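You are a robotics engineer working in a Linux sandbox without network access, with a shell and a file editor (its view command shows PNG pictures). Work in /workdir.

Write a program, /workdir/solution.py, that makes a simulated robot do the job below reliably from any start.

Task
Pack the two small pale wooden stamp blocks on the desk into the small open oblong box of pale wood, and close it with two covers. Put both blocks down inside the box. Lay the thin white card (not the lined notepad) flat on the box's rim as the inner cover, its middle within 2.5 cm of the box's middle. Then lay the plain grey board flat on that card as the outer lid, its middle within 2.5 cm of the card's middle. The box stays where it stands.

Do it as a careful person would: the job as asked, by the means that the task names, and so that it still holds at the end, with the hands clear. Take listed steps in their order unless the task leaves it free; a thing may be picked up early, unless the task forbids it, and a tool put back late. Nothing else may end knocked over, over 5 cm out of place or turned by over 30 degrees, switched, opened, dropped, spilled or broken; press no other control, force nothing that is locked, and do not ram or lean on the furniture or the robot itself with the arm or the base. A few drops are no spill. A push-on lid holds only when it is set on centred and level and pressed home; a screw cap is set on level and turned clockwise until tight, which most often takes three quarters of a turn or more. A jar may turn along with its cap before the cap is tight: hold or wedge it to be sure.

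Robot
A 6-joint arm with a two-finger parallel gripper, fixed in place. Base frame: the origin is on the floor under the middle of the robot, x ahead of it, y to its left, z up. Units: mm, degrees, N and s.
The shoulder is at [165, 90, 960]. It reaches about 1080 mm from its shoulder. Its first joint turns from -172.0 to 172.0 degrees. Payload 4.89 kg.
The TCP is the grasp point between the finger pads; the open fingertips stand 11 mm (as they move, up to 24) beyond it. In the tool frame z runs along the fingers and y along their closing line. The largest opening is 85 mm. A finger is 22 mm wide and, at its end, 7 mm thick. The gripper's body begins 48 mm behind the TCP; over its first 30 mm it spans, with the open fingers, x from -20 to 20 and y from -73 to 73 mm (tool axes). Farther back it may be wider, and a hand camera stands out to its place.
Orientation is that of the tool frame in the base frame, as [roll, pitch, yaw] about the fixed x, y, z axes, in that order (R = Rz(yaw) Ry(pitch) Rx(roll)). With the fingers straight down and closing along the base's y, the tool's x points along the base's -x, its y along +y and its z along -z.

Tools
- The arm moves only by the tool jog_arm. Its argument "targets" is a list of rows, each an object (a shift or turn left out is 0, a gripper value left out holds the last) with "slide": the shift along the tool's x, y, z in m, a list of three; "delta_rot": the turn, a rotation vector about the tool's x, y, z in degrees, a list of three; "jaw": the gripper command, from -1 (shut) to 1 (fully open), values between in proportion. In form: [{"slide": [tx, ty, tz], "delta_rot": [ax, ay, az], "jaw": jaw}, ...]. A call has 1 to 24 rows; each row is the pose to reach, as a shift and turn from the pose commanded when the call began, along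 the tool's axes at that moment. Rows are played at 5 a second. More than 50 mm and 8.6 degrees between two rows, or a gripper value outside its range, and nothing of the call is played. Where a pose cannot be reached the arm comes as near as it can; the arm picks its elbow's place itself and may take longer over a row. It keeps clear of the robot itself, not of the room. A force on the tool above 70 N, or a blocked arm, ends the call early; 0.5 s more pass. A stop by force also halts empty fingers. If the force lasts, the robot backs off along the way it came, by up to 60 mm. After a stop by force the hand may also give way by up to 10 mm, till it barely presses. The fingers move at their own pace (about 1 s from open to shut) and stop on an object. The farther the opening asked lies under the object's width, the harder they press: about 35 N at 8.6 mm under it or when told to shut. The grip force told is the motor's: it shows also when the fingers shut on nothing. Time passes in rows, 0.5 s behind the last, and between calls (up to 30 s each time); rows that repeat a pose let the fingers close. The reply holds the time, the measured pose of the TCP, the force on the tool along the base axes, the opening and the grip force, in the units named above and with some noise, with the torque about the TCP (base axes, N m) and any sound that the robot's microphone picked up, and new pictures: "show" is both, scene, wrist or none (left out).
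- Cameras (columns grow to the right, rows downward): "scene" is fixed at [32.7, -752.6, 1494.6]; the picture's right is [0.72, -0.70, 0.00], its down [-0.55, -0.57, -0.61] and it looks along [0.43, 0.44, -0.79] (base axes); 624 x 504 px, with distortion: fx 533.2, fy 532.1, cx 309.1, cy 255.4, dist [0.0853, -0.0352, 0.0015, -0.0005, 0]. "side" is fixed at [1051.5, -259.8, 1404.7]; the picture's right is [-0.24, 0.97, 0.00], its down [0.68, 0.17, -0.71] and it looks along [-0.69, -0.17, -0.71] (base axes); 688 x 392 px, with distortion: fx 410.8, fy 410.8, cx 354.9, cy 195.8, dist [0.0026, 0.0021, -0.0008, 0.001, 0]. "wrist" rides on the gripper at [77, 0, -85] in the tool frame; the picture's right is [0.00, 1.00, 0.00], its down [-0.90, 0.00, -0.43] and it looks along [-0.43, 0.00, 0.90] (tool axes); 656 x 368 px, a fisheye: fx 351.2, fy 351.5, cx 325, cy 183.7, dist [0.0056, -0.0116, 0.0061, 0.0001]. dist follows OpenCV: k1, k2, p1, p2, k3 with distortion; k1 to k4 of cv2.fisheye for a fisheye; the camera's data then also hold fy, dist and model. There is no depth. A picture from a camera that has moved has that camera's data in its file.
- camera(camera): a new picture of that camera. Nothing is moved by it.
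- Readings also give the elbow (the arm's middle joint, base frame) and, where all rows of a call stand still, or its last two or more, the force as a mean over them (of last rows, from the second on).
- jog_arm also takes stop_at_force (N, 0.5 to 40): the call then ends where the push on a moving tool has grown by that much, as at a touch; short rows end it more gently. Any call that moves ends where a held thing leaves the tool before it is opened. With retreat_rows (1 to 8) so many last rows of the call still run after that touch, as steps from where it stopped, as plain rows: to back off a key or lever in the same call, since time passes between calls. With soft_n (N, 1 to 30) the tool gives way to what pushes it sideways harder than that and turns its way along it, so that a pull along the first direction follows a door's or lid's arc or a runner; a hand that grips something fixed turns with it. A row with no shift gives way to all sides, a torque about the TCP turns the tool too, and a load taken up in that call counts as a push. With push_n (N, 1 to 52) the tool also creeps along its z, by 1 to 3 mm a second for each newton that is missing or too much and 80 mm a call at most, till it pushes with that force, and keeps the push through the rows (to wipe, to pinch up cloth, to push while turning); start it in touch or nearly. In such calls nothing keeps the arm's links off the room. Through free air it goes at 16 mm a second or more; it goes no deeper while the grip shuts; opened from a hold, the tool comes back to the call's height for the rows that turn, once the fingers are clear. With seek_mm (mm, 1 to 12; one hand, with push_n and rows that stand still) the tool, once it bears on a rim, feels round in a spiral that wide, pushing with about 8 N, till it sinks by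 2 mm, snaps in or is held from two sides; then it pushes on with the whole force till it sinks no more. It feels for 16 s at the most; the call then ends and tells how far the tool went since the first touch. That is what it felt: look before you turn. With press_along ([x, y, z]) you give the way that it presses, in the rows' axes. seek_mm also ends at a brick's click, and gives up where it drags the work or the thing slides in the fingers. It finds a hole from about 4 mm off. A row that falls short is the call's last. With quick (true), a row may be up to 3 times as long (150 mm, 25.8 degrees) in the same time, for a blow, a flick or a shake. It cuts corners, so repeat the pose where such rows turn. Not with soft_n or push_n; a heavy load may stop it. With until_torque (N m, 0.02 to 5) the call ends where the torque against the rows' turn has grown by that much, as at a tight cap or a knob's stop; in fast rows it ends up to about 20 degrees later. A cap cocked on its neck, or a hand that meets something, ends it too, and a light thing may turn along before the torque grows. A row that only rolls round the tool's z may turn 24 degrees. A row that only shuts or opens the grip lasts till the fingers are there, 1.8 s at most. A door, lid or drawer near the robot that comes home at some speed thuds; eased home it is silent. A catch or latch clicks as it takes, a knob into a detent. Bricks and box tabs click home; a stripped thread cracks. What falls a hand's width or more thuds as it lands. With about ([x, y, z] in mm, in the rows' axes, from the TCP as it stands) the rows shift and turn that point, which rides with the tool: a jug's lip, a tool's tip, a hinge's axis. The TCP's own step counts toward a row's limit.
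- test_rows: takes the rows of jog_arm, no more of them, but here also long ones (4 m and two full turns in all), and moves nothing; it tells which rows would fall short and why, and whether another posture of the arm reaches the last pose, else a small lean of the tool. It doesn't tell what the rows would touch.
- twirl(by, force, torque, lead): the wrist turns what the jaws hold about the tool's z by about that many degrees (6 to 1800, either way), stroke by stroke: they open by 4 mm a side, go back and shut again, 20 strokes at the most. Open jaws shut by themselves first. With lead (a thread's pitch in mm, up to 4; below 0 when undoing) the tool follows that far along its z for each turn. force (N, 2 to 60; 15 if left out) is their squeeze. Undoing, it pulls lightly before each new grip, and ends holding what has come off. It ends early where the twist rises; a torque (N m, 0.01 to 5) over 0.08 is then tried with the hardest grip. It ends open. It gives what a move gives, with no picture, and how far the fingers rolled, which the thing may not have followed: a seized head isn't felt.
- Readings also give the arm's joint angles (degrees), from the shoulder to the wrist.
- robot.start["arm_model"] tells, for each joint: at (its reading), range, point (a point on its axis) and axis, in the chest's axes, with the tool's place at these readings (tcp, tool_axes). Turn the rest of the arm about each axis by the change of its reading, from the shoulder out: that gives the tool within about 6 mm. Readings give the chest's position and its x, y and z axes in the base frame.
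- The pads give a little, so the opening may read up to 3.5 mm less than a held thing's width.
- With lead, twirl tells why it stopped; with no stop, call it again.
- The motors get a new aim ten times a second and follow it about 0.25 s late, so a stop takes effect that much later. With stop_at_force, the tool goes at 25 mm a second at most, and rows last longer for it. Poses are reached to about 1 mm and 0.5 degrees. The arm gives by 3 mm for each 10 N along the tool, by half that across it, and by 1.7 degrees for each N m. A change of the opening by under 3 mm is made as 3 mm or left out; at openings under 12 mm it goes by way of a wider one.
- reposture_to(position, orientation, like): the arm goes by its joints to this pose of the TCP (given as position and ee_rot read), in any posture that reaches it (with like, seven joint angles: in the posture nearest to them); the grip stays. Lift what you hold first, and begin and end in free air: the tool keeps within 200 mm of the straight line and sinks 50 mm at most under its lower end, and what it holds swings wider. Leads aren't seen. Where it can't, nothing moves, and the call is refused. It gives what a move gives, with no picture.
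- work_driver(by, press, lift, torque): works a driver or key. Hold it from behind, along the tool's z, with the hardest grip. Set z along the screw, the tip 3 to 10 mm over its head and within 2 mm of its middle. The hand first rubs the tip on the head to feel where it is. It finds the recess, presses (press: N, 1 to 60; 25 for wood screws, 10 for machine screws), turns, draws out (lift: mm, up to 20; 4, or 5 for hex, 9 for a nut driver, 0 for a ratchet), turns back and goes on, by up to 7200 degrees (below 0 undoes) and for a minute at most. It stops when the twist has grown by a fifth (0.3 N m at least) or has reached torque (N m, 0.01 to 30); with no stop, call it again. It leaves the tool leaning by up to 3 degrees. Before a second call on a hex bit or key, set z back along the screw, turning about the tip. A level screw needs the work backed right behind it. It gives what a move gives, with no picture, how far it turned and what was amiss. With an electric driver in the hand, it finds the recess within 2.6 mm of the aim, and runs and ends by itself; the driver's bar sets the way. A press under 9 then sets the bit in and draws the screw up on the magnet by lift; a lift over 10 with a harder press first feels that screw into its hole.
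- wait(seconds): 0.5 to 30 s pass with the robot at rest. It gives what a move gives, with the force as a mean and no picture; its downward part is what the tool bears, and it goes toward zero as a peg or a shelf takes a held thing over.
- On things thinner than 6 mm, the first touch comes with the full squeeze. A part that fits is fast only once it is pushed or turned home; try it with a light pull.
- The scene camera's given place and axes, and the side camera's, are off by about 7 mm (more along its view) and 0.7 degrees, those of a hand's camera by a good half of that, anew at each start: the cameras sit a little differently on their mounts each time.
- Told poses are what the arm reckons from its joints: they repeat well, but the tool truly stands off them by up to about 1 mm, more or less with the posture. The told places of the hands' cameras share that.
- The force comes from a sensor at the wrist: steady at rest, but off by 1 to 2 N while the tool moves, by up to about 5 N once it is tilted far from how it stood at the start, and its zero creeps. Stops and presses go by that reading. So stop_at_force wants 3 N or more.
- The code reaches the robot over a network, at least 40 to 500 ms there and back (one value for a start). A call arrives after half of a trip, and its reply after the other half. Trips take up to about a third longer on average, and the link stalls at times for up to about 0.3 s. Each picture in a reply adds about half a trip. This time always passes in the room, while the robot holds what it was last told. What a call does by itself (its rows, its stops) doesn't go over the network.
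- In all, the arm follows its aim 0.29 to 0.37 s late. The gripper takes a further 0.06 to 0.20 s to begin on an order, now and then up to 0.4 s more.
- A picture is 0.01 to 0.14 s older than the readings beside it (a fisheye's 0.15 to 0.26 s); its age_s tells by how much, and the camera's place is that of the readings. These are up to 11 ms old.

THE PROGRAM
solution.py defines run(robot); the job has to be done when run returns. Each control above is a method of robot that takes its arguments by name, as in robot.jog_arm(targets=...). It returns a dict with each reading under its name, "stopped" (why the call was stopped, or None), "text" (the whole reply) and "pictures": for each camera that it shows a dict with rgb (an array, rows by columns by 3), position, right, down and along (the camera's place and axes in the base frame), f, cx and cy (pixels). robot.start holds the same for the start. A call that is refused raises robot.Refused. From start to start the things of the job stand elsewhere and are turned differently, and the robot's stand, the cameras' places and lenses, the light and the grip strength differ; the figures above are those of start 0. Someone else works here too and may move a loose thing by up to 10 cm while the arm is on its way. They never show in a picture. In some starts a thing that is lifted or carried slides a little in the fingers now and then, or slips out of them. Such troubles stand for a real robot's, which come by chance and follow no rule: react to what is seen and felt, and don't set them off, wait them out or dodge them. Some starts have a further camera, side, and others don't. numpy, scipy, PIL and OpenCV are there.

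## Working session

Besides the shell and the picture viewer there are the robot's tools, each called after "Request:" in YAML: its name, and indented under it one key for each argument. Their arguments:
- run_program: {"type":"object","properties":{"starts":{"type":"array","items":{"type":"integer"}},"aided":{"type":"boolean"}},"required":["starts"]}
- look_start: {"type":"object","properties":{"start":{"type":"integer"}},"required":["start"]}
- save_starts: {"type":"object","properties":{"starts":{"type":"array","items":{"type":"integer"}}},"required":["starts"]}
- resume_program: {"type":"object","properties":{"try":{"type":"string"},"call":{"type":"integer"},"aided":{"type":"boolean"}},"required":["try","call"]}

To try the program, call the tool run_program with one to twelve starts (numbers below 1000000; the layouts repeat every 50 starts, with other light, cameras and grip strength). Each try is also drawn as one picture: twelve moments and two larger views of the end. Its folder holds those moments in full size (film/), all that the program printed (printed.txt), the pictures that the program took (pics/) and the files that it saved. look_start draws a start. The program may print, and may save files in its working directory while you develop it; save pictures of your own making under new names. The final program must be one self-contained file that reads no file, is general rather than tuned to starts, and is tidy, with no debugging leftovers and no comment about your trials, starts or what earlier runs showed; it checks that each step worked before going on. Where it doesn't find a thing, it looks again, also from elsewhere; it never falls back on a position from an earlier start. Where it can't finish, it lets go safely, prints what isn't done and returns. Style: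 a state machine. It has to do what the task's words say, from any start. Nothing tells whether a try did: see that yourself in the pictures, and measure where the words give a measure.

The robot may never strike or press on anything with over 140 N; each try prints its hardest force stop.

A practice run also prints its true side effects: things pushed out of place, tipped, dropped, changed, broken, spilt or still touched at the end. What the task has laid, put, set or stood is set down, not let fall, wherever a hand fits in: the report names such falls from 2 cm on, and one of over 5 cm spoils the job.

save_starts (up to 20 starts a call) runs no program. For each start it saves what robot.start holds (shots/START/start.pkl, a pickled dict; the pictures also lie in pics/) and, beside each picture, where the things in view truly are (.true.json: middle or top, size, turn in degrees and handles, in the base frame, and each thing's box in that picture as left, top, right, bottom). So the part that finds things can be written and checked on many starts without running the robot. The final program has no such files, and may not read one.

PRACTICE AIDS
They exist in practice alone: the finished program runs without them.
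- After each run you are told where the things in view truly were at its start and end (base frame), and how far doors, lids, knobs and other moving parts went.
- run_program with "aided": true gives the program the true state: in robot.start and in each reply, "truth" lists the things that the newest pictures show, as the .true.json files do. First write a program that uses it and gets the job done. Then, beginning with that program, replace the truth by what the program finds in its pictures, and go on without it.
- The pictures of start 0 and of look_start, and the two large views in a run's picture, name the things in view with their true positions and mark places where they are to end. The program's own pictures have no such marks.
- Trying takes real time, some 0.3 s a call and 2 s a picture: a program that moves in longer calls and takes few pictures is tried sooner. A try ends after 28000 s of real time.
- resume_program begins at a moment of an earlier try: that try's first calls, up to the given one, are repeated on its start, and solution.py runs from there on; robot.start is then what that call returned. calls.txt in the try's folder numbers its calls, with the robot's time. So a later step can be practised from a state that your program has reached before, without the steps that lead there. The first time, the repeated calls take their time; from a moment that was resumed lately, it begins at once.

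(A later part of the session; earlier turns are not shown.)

Request:
resume_program:
  try: "033_start225"
  call: 73
  aided: true

```text
start 225: the program ran to its end; ended at 635 s after 138 calls; force stops 0; side effects: none; picture: runs/035_start225/film.png
truly, at the start (base frame, mm): wooden stamp middle [520.0, -574.0, 746.0], turned 67.0 degrees; wooden box middle [658.0, -521.0, 760.0], turned 5.0 degrees; wooden stamp middle [265.0, -462.0, 746.0], turned 117.0 degrees; insert card middle [418.0, -550.0, 735.0], turned 0.0 degrees; cane desk top top [50.0, -745.0, 735.0], turned 0.0 degrees; cover board middle [68.0, -523.0, 737.0], turned 0.0 degrees; file folder middle [-82.0, -594.0, 987.0], turned -3.0 degrees; file folder middle [-98.0, -599.0, 984.0], turned -3.0 degrees; spiral notebook middle [-114.0, -603.0, 977.0], turned -3.0 degrees; sketchbook middle [-130.0, -609.0, 962.0], turned -3.0 degrees; journal middle [-146.0, -609.0, 962.0], turned -3.0 degrees; desk lamp shade middle [636.0, -644.0, 923.0], turned to -0.0 degrees (shut 0.0, open 50.0); planner middle [-172.0, -607.0, 959.0], turned -3.0 degrees
truly, at the end (base frame, mm): wooden stamp middle [619.0, -612.0, 746.0], turned 69.0 degrees; wooden box middle [658.0, -521.0, 760.0], turned 5.0 degrees; wooden stamp middle [618.0, -526.0, 751.0], turned 94.0 degrees; insert card middle [418.0, -550.0, 735.0], turned 0.0 degrees; cane desk top top [50.0, -745.0, 735.0], turned 0.0 degrees; cover board middle [68.0, -523.0, 737.0], turned 0.0 degrees; desk lamp shade middle [636.0, -644.0, 923.0], turned to -0.0 degrees (shut 0.0, open 50.0)
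truly, parts that move: desk lamp shade turns from 0 (shut) to 50 (open) degrees: -0 at the start, -0 to -0 on the way, -0 at the end; desk lamp button slides from 0 (shut) to 2 (open) mm: -0 at the start, -0 to -0 on the way, -0 at the end; keyboard delete key slides from 0 (shut) to 2 (open) mm: -0 at the start, -0 to -0 on the way, -0 at the end; keyboard zero key slides from 0 (shut) to 2 (open) mm: -0 at the start, -0 to -0 on the way, -0 at the end; keyboard dash key slides from 0 (shut) to 2 (open) mm: -0 at the start, -0 to -0 on the way, -0 at the end; keyboard nine key slides from 0 (shut) to 2 (open) mm: -0 at the start, -0 to -0 on the way, -0 at the end; keyboard p key slides from 0 (shut) to 2 (open) mm: -0 at the start, -0 to -0 on the way, -0 at the end; keyboard eight key slides from 0 (shut) to 2 (open) mm: -0 at the start, -0 to -0 on the way, -0 at the end
MAP_DESK: there is no place from which to see the stamp
Not done: second stamp in the box, card on the box, board on the card.
MD R S CB TS DS TS DS TS DS TS DS TS DS TS DS TS DS TS DS TS DS TS DS | t 635 calls 138 pics 31 real 610
```

```bash
cd /workdir && cat runs/035_start225/printed.txt; cat runs/035_start225/log.txt 2>/dev/null | cut -c1-220 | head -220; ls runs/035_start225 runs/035_start225/film
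```

```text
MAP_DESK: there is no place from which to see the stamp
Not done: second stamp in the box, card on the box, board on the card.
MD R S CB TS DS TS DS TS DS TS DS TS DS TS DS TS DS TS DS TS DS TS DS | t 635 calls 138 pics 31 real 610
      truth wooden stamp ([614.0, -609.0, 746.0], 72.0, 0)
      truth wooden stamp ([618.0, -526.0, 751.0], 94.0, 0)
      truth wooden box ([658.0, -521.0, 760.0], 5.0, 0)
      truth insert card ([418.0, -550.0, 735.0], 0.0, 0)
      truth cover board ([68.0, -523.0, 737.0], 0.0, 0)
== map_desk call 0 t 0.0
   #1 jog n8  t202 p[521.6, -532.6, 1165.2] F[-1.1, 0.4, 0.7] w85.1 q[-63, 10, 90, 136, 79, -15] 
   #2 jog n8  t205 p[300.7, -400.6, 1165.4] F[-1.1, 0.4, 1.2] w85.1 q[-89, -24, 119, 122, 65, -37] 
   #3 jog n10  t208 p[299.5, -400.2, 1165.8] F[-0.1, -0.5, -0.1] w85.1 q[-75, -6, 92, 86, 90, 14] 
   #4 camera
   #5 jog n8  t211 p[560.2, -439.5, 1110.1] F[-0.5, 0.0, 0.2] w85.1 q[-56, 21, 69, 89, 80, 83] 
   #6 camera
   #7 jog n8  t214 p[379.8, -551.3, 1129.4] F[0.0, -0.1, -0.1] w85.1 q[-73, 22, 63, 77, 87, 16] 
   #8 camera
   #9 jog n14  t218 p[480.3, -629.7, 1119.2] F[-0.3, 0.0, -0.1] w85.1 q[-66, 37, 43, 80, 90, -66] 
   #10 camera
  desk Desk(z=735.0, edge_y=np.float64(-410.6238857534064), yaw=np.float64(-0.11664370643361016), sorter_x=-60.0, shade=array([ 635.03583411, -645.91412286]), foot=array([ 707.03583411, -669.91412286])) [ 1.8  0.8 -2.4  
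  things box@(655,-522,735,y5) s0.93 e(-3.2 -1.1 -0.2) board@(64,-522,735,y90) s0.95 e(-4.5 0.6 -0.2) card@(415,-551,735,y-0) s0.93 e(-3.4 -0.7 -0.2) stamp@(611,-612,735,y69) s0.91 e(-2.9 -2.9 -3.4) stamp@(754,-897,735,y
   #11 jog n2  t244 p[480.2, -629.8, 1119.2] F[-0.1, -0.2, 0.0] w0.0 q[-66, 37, 43, 80, 90, -66] 
   #12 jog n16  t248 p[279.4, -480.8, 825.7] F[-0.3, 0.1, 0.1] w0.0 q[-80, 20, 117, 138, 90, 9] 
   #13 jog n13 {'stop_at_force': 4.0} t252 p[279.5, -481.1, 769.3] F[-0.4, 0.0, 0.2] w0.0 q[-80, 27, 119, 146, 89, 10] 
   #14 jog n24 {'stop_at_force': 4.0} t254 p[279.3, -481.0, 759.1] F[-0.3, 0.1, 0.7] w0.0 q[-80, 28, 119, 147, 89, 10] stopped in row 10: the force on the tool changed by as much 
   #15 jog n5  t256 p[280.0, -481.3, 824.2] F[-0.2, -0.1, -0.4] w0.0 q[-80, 20, 117, 137, 89, 10] 
   #16 jog n13  t261 p[655.4, -500.0, 917.9] F[-0.3, -0.1, 0.0] w85.1 q[-49, 43, 63, 106, 90, 40] 
   #17 camera
   #18 jog n12  t265 p[567.9, -568.2, 835.0] F[-1.0, 0.5, 1.0] w85.1 q[-61, 41, 100, 176, 80, -13] 
   #19 camera
!! Trouble('there is no place from which to see the stamp')
== recover call 19 t 264.8
   #20 jog n2 {'stop_at_force': 15.0} t266 p[568.5, -569.1, 834.2] F[-0.9, 0.4, 0.9] w85.1 q[-61, 41, 100, 176, 80, -13] 
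== survey call 20 t 266.5
   #21 jog n14  t270 p[299.4, -401.1, 1164.7] F[-0.3, 0.2, -0.3] w85.1 q[-76, -6, 92, 86, 89, 13] 
   #22 jog n2  t272 p[299.9, -400.0, 1164.7] F[-0.3, -0.4, 0.0] w85.1 q[-75, -6, 92, 86, 89, 14] 
   #23 camera
   #24 jog n8  t274 p[560.0, -440.2, 1108.3] F[-0.7, -0.6, 0.2] w85.1 q[-56, 21, 69, 89, 80, 83] 
   #25 camera
   #26 jog n8  t277 p[379.9, -550.1, 1130.7] F[0.0, -0.5, -0.4] w85.1 q[-72, 22, 63, 78, 87, 16] 
   #27 camera
   #28 jog n14  t282 p[479.8, -629.7, 1120.0] F[-0.7, 0.0, 0.1] w85.1 q[-66, 37, 43, 80, 90, -66] 
   #29 camera
   #30 jog n22  t288 p[652.8, -524.2, 1022.6] F[-0.2, -0.3, 0.2] w85.1 q[-51, 42, 48, 91, 90, 83] 
   #31 camera
  things box@(655,-522,735,y5) s0.93 e(-3.3 -0.8 -0.1) board@(63,-522,735,y90) s0.94 e(-4.8 0.6 -0.3) card@(414,-551,735,y-0) s0.94 e(-3.7 -0.6 -0.1) stamp@(610,-612,735,y69) s0.92 e(-4.4 -2.9 -3.4) stamp@(561,-785,735,y
== check_box call 31 t 287.5
   #32 jog n9  t315 p[655.3, -501.0, 918.1] F[-0.1, -0.2, 0.2] w85.1 q[-50, 43, 63, 105, 89, 40] 
   #33 camera
  recognise box box@(655,-523,735,y5) s0.99 e(-3.2 -1.7 0.0)
  packed stamp@(616,-525,740,y90) s0.70 e(-2.2 1.3 -4.0)
== take_stamp call 33 t 314.7
   #34 jog n12  t319 p[566.4, -568.9, 835.4] F[-0.7, 0.7, 0.8] w85.1 q[-61, 41, 100, 176, 80, -13] 
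   #35 camera
  recognise stamp stamp@(611,-609,735,y78) s0.91 e(-2.6 -0.1 5.7)
   plan_stamp None
== drag_stamp call 35 t 318.9
   plan_drag (array([ 602., -599.,  782.]), array([ 0.6 , -0.6 , -0.53]), array([0.8 , 0.43, 0.42]), array([-87.,  23.,   0.]))
   #36 jog n2  t324 p[566.5, -568.9, 835.5] F[-0.8, 0.6, 0.9] w0.0 q[-61, 41, 100, 176, 80, -13] 
   #37 jog n9  t327 p[515.3, -575.9, 790.2] F[-1.5, 0.8, 1.6] w0.0 q[-68, 53, 109, 218, 69, 16] 
   #38 jog n24 {'stop_at_force': 4.0} t332 p[601.8, -600.3, 789.7] F[-2.0, 1.0, 1.3] w0.0 q[-61, 58, 95, 210, 75, 20] 
   #39 jog n11 {'stop_at_force': 4.0} t335 p[602.4, -600.0, 780.7] F[-1.3, 0.6, 2.6] w0.0 q[-61, 58, 95, 210, 76, 21] stopped in row 10: the force on the tool changed by as much 
   #40 jog n19 {'push_n': 5.0} t340 p[515.8, -576.2, 773.8] F[-1.4, 0.7, 1.6] w0.0 q[-68, 56, 108, 219, 70, 17] 
   #41 jog n2  t341 p[514.9, -576.5, 789.3] F[-1.5, 0.7, 1.3] w0.0 q[-69, 54, 109, 219, 69, 16] 
== take_stamp call 41 t 341.1
   #42 jog n11  t345 p[508.1, -568.0, 853.0] F[-0.4, 0.0, -0.1] w85.1 q[-63, 35, 90, 137, 86, -18] 
   #43 camera
  recognise stamp stamp@(613,-611,735,y72) s0.97 e(-1.3 -1.8 -0.0)
   #44 jog n7  t348 p[547.6, -545.7, 911.5] F[-0.7, 0.5, 0.5] w85.1 q[-62, 30, 104, 170, 80, -13] 
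   #45 camera
  recognise stamp stamp@(612,-610,735,y72) s0.98 e(-1.6 -0.9 -0.3)
   plan_stamp None
== drag_stamp call 45 t 348.3
   plan_drag (array([ 602., -619.,  780.]), array([ 0.92,  0.25, -0.31]), array([ 0.37, -0.8 ,  0.48]), array([-87.,  23.,   0.]))
   #46 jog n2  t353 p[547.5, -545.7, 911.3] F[-0.7, 0.5, 0.5] w0.0 q[-62, 30, 104, 170, 80, -13] 
   #47 jog n21  t358 p[515.7, -596.3, 787.8] F[-2.3, 1.1, 2.1] w0.0 q[-81, 54, 86, 121, 19, 39] 
   #48 jog n24 {'stop_at_force': 4.0} t364 p[602.2, -619.1, 787.0] F[-2.6, 1.5, 2.0] w0.0 q[-75, 62, 75, 139, 18, 60] 
   #49 jog n10 {'stop_at_force': 4.0} t367 p[602.1, -619.1, 776.3] F[-2.3, 1.2, 3.0] w0.0 q[-75, 63, 75, 139, 18, 60] stopped in row 10: the force on the tool changed by as much 
   #50 jog n19 {'push_n': 5.0} t372 p[515.2, -595.8, 771.6] F[-2.2, 1.1, 1.8] w0.0 q[-81, 56, 87, 124, 19, 40] 
      truth wooden stamp ([615.0, -609.0, 746.0], 72.0, 0)
   #51 jog n2  t373 p[515.3, -595.6, 787.3] F[-2.3, 0.9, 1.8] w0.0 q[-81, 54, 87, 123, 19, 40] 
== take_stamp call 51 t 373.0
   #52 jog n19  t378 p[507.7, -569.8, 852.7] F[-0.1, 0.1, 0.1] w85.1 q[-63, 35, 91, 138, 85, -18] 
   #53 camera
  recognise stamp stamp@(613,-611,735,y72) s0.96 e(-1.6 -1.6 -0.3)
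   #54 jog n7  t381 p[549.0, -545.3, 911.9] F[-1.1, 0.7, 1.0] w85.1 q[-62, 30, 104, 169, 80, -13] 
   #55 camera
  recognise stamp stamp@(613,-610,735,y72) s0.98 e(-2.1 -1.1 -0.4)
   plan_stamp None
== drag_stamp call 55 t 380.6
   plan_drag (array([ 603., -619.,  780.]), array([ 0.92,  0.25, -0.31]), array([ 0.37, -0.8 ,  0.48]), array([-87.,  23.,   0.]))
   #56 jog n2  t386 p[549.0, -545.3, 911.8] F[-0.9, 0.9, 0.9] w0.0 q[-62, 30, 104, 169, 80, -13] 
   #57 jog n21  t391 p[515.2, -596.0, 787.3] F[-2.3, 1.3, 2.0] w0.0 q[-81, 54, 87, 122, 19, 40] 
   #58 jog n24 {'stop_at_force': 4.0} t396 p[603.5, -619.6, 788.1] F[-2.5, 1.1, 2.0] w0.0 q[-75, 62, 75, 138, 18, 60] 
   #59 jog n11 {'stop_at_force': 4.0} t399 p[603.4, -619.4, 776.3] F[-1.9, 1.2, 2.8] w0.0 q[-75, 63, 75, 139, 18, 60] stopped in row 11: the force on the tool changed by as much 
   #60 jog n19 {'push_n': 5.0} t404 p[516.4, -596.7, 772.9] F[-1.6, 1.1, 2.0] w0.0 q[-81, 56, 86, 124, 19, 40] 
      truth wooden stamp ([616.0, -609.0, 746.0], 72.0, 0)
   #61 jog n2  t405 p[515.9, -595.3, 787.6] F[-1.9, 1.2, 1.9] w0.0 q[-81, 54, 87, 123, 19, 40] 
== take_stamp call 61 t 405.4
   #62 jog n19  t410 p[508.3, -569.8, 852.5] F[-0.1, 0.0, -0.1] w85.1 q[-63, 36, 90, 138, 85, -18] 
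   #63 camera
  recognise stamp stamp@(614,-611,735,y72) s0.96 e(-1.9 -1.9 -0.2)
   #64 jog n7  t413 p[549.4, -546.1, 911.5] F[-1.0, 0.5, 0.8] w85.1 q[-62, 30, 104, 169, 79, -13] 
   #65 camera
  recognise stamp stamp@(613,-610,735,y72) s0.98 e(-2.5 -1.4 -0.2)
   plan_stamp None
== drag_stamp call 65 t 413.1
   plan_drag (array([ 603., -620.,  780.]), array([ 0.92,  0.25, -0.31]), array([ 0.37, -0.8 ,  0.48]), array([-87.,  23.,   0.]))
   #66 jog n2  t418 p[549.4, -546.1, 911.4] F[-0.8, 0.7, 0.8] w0.0 q[-62, 30, 104, 169, 79, -13] 
   #67 jog n21  t423 p[515.7, -596.4, 787.8] F[-1.9, 1.3, 1.8] w0.0 q[-81, 54, 87, 122, 19, 39] 
   #68 jog n24 {'stop_at_force': 4.0} t429 p[604.1, -619.9, 788.1] F[-2.2, 1.5, 1.7] w0.0 q[-74, 63, 75, 139, 17, 61] 
   #69 jog n11 {'stop_at_force': 4.0} t432 p[603.3, -620.4, 776.1] F[-1.9, 1.6, 2.7] w0.0 q[-75, 64, 74, 138, 17, 59] stopped in row 11: the force on the tool changed by as much 
   #70 jog n19 {'push_n': 5.0} t437 p[516.4, -597.2, 772.5] F[-2.0, 1.4, 2.3] w0.0 q[-81, 56, 86, 122, 18, 38] 
   #71 jog n2  t438 p[516.0, -596.2, 788.1] F[-2.1, 1.2, 1.5] w0.0 q[-81, 54, 87, 122, 19, 39] 
== take_stamp call 71 t 438.1
   #72 jog n19  t443 p[509.8, -570.2, 852.7] F[0.1, 0.2, -0.2] w85.1 q[-63, 36, 90, 138, 86, -18] 
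   #73 camera
  recognise stamp stamp@(615,-611,735,y72) s0.96 e(-1.4 -2.2 -0.2)
   #74 jog n7  t446 p[549.9, -545.4, 911.1] F[-0.5, 0.6, 0.5] w85.1 q[-61, 30, 104, 169, 80, -13] 
   #75 camera
  recognise stamp stamp@(614,-611,735,y71) s0.98 e(-1.8 -1.6 -0.9)
   plan_stamp None
== drag_stamp call 75 t 445.8
   plan_drag (array([ 604., -620.,  780.]), array([ 0.92,  0.25, -0.31]), array([ 0.37, -0.8 ,  0.48]), array([-87.,  23.,   0.]))
   #76 jog n2  t451 p[549.9, -545.4, 911.0] F[-0.2, 0.3, 0.6] w0.0 q[-61, 30, 104, 169, 80, -13] 
   #77 jog n21  t456 p[516.8, -597.5, 787.6] F[-1.8, 1.4, 2.6] w0.0 q[-81, 55, 86, 122, 19, 39] 
   #78 jog n24 {'stop_at_force': 4.0} t462 p[604.6, -620.1, 787.8] F[-2.1, 1.5, 1.7] w0.0 q[-74, 62, 75, 139, 18, 61] 
   #79 jog n11 {'stop_at_force': 4.0} t465 p[604.7, -620.1, 776.1] F[-1.8, 1.3, 3.0] w0.0 q[-74, 64, 74, 139, 17, 61] stopped in row 11: the force on the tool changed by as much 
   #80 jog n19 {'push_n': 5.0} t469 p[517.5, -597.0, 772.5] F[-1.7, 1.6, 2.2] w0.0 q[-81, 56, 86, 124, 18, 40] 
      truth wooden stamp ([617.0, -609.0, 746.0], 72.0, 0)
   #81 jog n2  t471 p[517.4, -597.0, 787.3] F[-1.6, 1.4, 1.8] w0.0 q[-81, 55, 87, 123, 18, 40] 
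== take_stamp call 81 t 470.6
   #82 jog n19  t475 p[509.9, -569.3, 853.0] F[-0.1, 0.3, -0.1] w84.8 q[-63, 35, 90, 138, 86, -18] 
   #83 camera
  recognise stamp stamp@(615,-612,735,y72) s0.94 e(-1.7 -2.6 -0.3)
   #84 jog n7  t478 p[550.7, -546.3, 911.1] F[-1.0, 0.5, 0.7] w84.8 q[-61, 30, 104, 169, 80, -13] 
   #85 camera
  recognise stamp stamp@(615,-611,735,y71) s0.96 e(-2.2 -2.0 -0.7)
   plan_stamp None
== drag_stamp call 85 t 478.3
   plan_drag (array([ 607., -607.,  782.]), array([ 0.87, -0.23, -0.44]), array([0.48, 0.6 , 0.64]), array([-87.,  23.,   0.]))
   #86 jog n2  t483 p[550.6, -546.3, 911.0] F[-0.7, 0.6, 0.7] w0.0 q[-61, 30, 104, 169, 80, -13] 
   #87 jog n10  t486 p[520.3, -584.0, 789.6] F[-1.5, 1.3, 2.1] w0.0 q[-77, 56, 102, 202, 36, 4] 
   #88 jog n24 {'stop_at_force': 4.0} t492 p[607.4, -607.6, 789.8] F[-1.9, 1.5, 2.1] w0.0 q[-70, 61, 88, 200, 42, 12] 
   #89 jog n11 {'stop_at_force': 4.0} t495 p[606.8, -606.4, 778.4] F[-1.1, 1.1, 3.0] w0.0 q[-70, 62, 88, 200, 42, 12] stopped in row 11: the force on the tool changed by as much 
   #90 jog n19 {'push_n': 5.0} t500 p[520.1, -583.5, 773.4] F[-1.2, 1.5, 1.9] w0.0 q[-77, 58, 101, 202, 37, 4] 
      truth wooden stamp ([617.0, -610.0, 746.0], 72.0, 0)
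   #91 jog n2  t501 p[519.8, -583.8, 789.8] F[-1.4, 1.5, 1.4] w0.0 q[-78, 56, 102, 202, 36, 4] 
== take_stamp call 91 t 501.1
   #92 jog n12  t505 p[510.9, -569.7, 852.6] F[0.4, 0.0, -0.1] w0.0 q[-63, 36, 90, 137, 86, -17] 
   #93 jog n2  t507 p[510.9, -569.7, 852.6] F[0.4, -0.1, -0.2] w85.1 q[-63, 36, 90, 137, 86, -17] 
   #94 camera
  recognise stamp stamp@(615,-612,735,y72) s0.95 e(-1.8 -1.6 -0.2)
   #95 jog n7  t510 p[550.6, -546.8, 911.7] F[-0.6, 0.4, 0.4] w85.1 q[-61, 30, 104, 169, 80, -14] 
   #96 camera
  recognise stamp stamp@(615,-611,735,y72) s0.96 e(-2.1 -1.3 -0.4)
   plan_stamp None
== drag_stamp call 96 t 509.9
   plan_drag (array([ 607., -607.,  782.]), array([ 0.87, -0.23, -0.44]), array([0.48, 0.6 , 0.64]), array([-87.,  23.,   0.]))
   #97 jog n2  t515 p[550.6, -546.8, 911.5] F[-0.7, 0.5, 0.4] w0.0 q[-61, 30, 104, 169, 80, -14] 
   #98 jog n10  t518 p[520.0, -584.0, 789.7] F[-1.0, 1.4, 2.2] w0.0 q[-77, 56, 102, 202, 36, 4] 
   #99 jog n24 {'stop_at_force': 4.0} t524 p[607.5, -607.8, 789.5] F[-2.3, 1.4, 2.3] w0.0 q[-70, 61, 88, 200, 42, 12] 
   #100 jog n10 {'stop_at_force': 4.0} t526 p[606.9, -606.8, 778.3] F[-1.0, 1.3, 3.0] w0.0 q[-70, 63, 88, 201, 42, 12] stopped in row 10: the force on the tool changed by as much 
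   #101 jog n19 {'push_n': 5.0} t531 p[519.6, -583.6, 772.5] F[-1.3, 1.2, 2.0] w0.0 q[-78, 59, 101, 203, 36, 4] 
      truth wooden stamp ([619.0, -612.0, 746.0], 69.0, 0)
   #102 jog n2  t532 p[521.0, -584.0, 790.2] F[-1.4, 1.4, 1.8] w0.0 q[-77, 56, 102, 202, 36, 4] 
== take_stamp call 102 t 532.5
   #103 jog n12  t536 p[510.9, -571.0, 852.5] F[0.2, 0.0, -0.2] w0.0 q[-63, 36, 90, 137, 86, -18] 
   #104 jog n2  t538 p[510.8, -571.1, 852.4] F[0.0, 0.1, -0.5] w85.1 q[-63, 36, 90, 137, 86, -18] 
   #105 camera
  recognise stamp stamp@(618,-615,735,y68) s0.91 e(-1.4 -2.5 -0.9)
   #106 jog n7  t541 p[553.5, -549.4, 912.1] F[-0.6, 0.6, 0.9] w85.1 q[-61, 30, 103, 168, 80, -13] 
   #107 camera
  recognise stamp stamp@(617,-614,735,y68) s0.93 e(-1.7 -2.0 -1.2)
   plan_stamp None
== drag_stamp call 107 t 541.1
   plan_drag (array([ 610., -610.,  782.]), array([ 0.87, -0.23, -0.44]), array([0.48, 0.6 , 0.64]), array([-78.,  45.,   0.]))
   #108 jog n2  t546 p[553.4, -549.4, 912.0] F[-0.4, 0.6, 0.6] w0.0 q[-61, 30, 103, 168, 80, -13] 
   #109 jog n10  t549 p[531.7, -565.4, 789.7] F[-1.5, 1.4, 2.1] w0.0 q[-76, 56, 103, 205, 37, 6] 
   #110 jog n24 {'stop_at_force': 4.0} t555 p[609.7, -609.9, 789.6] F[-2.0, 1.6, 2.1] w0.0 q[-70, 61, 88, 198, 42, 12] 
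   #111 jog n11 {'stop_at_force': 4.0} t558 p[609.8, -610.5, 778.4] F[-1.7, 1.3, 2.6] w0.0 q[-70, 63, 87, 200, 42, 12] stopped in row 11: the force on the tool changed by as much 
   #112 jog n20 {'push_n': 5.0} t563 p[531.9, -565.6, 772.1] F[-1.3, 1.3, 1.9] w0.0 q[-76, 58, 103, 206, 37, 6] 
   #113 jog n2  t564 p[531.5, -564.7, 789.8] F[-1.8, 1.2, 1.5] w0.0 q[-76, 56, 104, 204, 37, 6] 
== take_stamp call 113 t 564.3
   #114 jog n12  t568 p[545.2, -575.3, 872.2] F[0.6, 0.1, -0.3] w0.0 q[-61, 37, 84, 134, 86, -15] 
   #115 jog n2  t570 p[545.1, -575.4, 872.3] F[0.3, 0.1, -0.1] w84.8 q[-61, 37, 84, 134, 86, -15] 
   #116 camera
  recognise stamp stamp@(617,-614,735,y69) s0.98 e(-2.1 -2.4 -0.4)
   #117 jog n7  t573 p[552.5, -549.8, 911.6] F[-0.6, 0.9, 1.0] w84.8 q[-61, 31, 103, 169, 80, -13] 
   #118 camera
  recognise stamp stamp@(617,-614,735,y69) s0.96 e(-2.1 -2.1 -0.3)
   plan_stamp None
== drag_stamp call 118 t 573.1
   plan_drag (array([ 609., -610.,  782.]), array([ 0.87, -0.23, -0.44]), array([0.48, 0.6 , 0.64]), array([-78.,  45.,   0.]))
   #119 jog n2  t578 p[552.6, -549.9, 911.6] F[-0.5, 1.0, 1.0] w0.0 q[-61, 31, 103, 169, 80, -13] 
   #120 jog n10  t581 p[531.0, -564.8, 789.8] F[-1.4, 1.3, 2.0] w0.0 q[-76, 56, 104, 204, 38, 6] 
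   #121 jog n24 {'stop_at_force': 4.0} t586 p[609.2, -609.7, 789.9] F[-1.7, 1.4, 1.7] w0.0 q[-70, 61, 88, 199, 42, 12] 
   #122 jog n11 {'stop_at_force': 4.0} t590 p[609.1, -610.1, 778.4] F[-1.3, 1.3, 2.8] w0.0 q[-70, 63, 87, 200, 42, 12] stopped in row 11: the force on the tool changed by as much 
   #123 jog n19 {'push_n': 5.0} t594 p[531.6, -565.1, 772.6] F[-1.0, 1.3, 1.5] w0.0 q[-76, 58, 103, 206, 37, 6] 
      truth wooden stamp ([618.0, -612.0, 746.0], 69.0, 0)
   #124 jog n2  t596 p[530.6, -565.3, 789.4] F[-1.4, 1.7, 1.3] w0.0 q[-76, 56, 104, 205, 37, 6] 
== take_stamp call 124 t 595.7
   #125 jog n12  t599 p[545.7, -574.4, 872.3] F[0.3, 0.4, 0.2] w0.0 q[-61, 37, 84, 133, 86, -15] 
   #126 jog n2  t602 p[545.7, -574.4, 872.3] F[0.4, 0.2, 0.1] w85.1 q[-61, 37, 84, 133, 86, -15] 
   #127 camera
  recognise stamp stamp@(616,-614,735,y69) s0.98 e(-1.7 -1.6 -0.2)
   #128 jog n7  t604 p[551.5, -548.4, 911.1] F[-0.3, 0.5, 0.8] w85.1 q[-61, 30, 103, 169, 80, -14] 
   #129 camera
  recognise stamp stamp@(616,-613,735,y69) s0.97 e(-1.8 -1.3 -0.3)
   plan_stamp None
== drag_stamp call 129 t 604.4
   plan_drag (array([ 609., -609.,  782.]), array([ 0.87, -0.23, -0.44]), array([0.48, 0.6 , 0.64]), array([-87.,  23.,   0.]))
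   #130 jog n2  t610 p[551.5, -548.5, 911.1] F[-0.5, 0.7, 0.9] w0.0 q[-61, 30, 103, 169, 80, -14] 
   #131 jog n10  t612 p[521.9, -586.7, 790.5] F[-1.1, 1.6, 2.0] w0.0 q[-77, 56, 101, 201, 36, 4] 
   #132 jog n24 {'stop_at_force': 4.0} t618 p[608.8, -608.8, 790.4] F[-1.6, 1.5, 1.9] w0.0 q[-70, 61, 88, 199, 42, 12] 
   #133 jog n11 {'stop_at_force': 4.0} t621 p[607.9, -609.7, 778.3] F[-1.3, 1.4, 2.8] w0.0 q[-70, 63, 87, 200, 42, 12] stopped in row 11: the force on the tool changed by as much 
   #134 jog n19 {'push_n': 5.0} t626 p[521.2, -586.9, 772.0] F[-1.5, 1.4, 1.7] w0.0 q[-77, 59, 101, 203, 37, 5] 
      truth wooden stamp ([619.0, -612.0, 746.0], 69.0, 0)
   #135 jog n2  t627 p[521.5, -585.4, 790.6] F[-1.3, 1.2, 1.4] w0.0 q[-77, 56, 102, 201, 36, 4] 
   #136 jog n2 {'stop_at_force': 15.0} t629 p[521.7, -586.3, 789.4] F[-1.4, 1.3, 1.5] w0.0 q[-77, 56, 101, 201, 36, 4] 
   #137 jog n14  t632 p[450.3, -310.8, 1014.6] F[0.5, 0.1, -0.3] w0.0 q[-54, 1, 108, 109, 90, 36] 
   #138 jog n2  t635 p[450.3, -310.8, 1014.6] F[0.5, 0.2, -0.1] w84.8 q[-54, 1, 108, 109, 90, 36] 
SEQ MD R S CB TS DS TS DS TS DS TS DS TS DS TS DS TS DS TS DS TS DS TS DS
runs/035_start225:
calls.txt
film
film.png
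log.txt
pics
printed.txt
solution.py
views.pkl

runs/035_start225/film:
00_0s.png
01_45s.png
02_68s.png
03_99s.png
04_120s.png
05_153s.png
06_195s.png
07_275s.png
08_353s.png
09_443s.png
10_524s.png
11_635s.png
```

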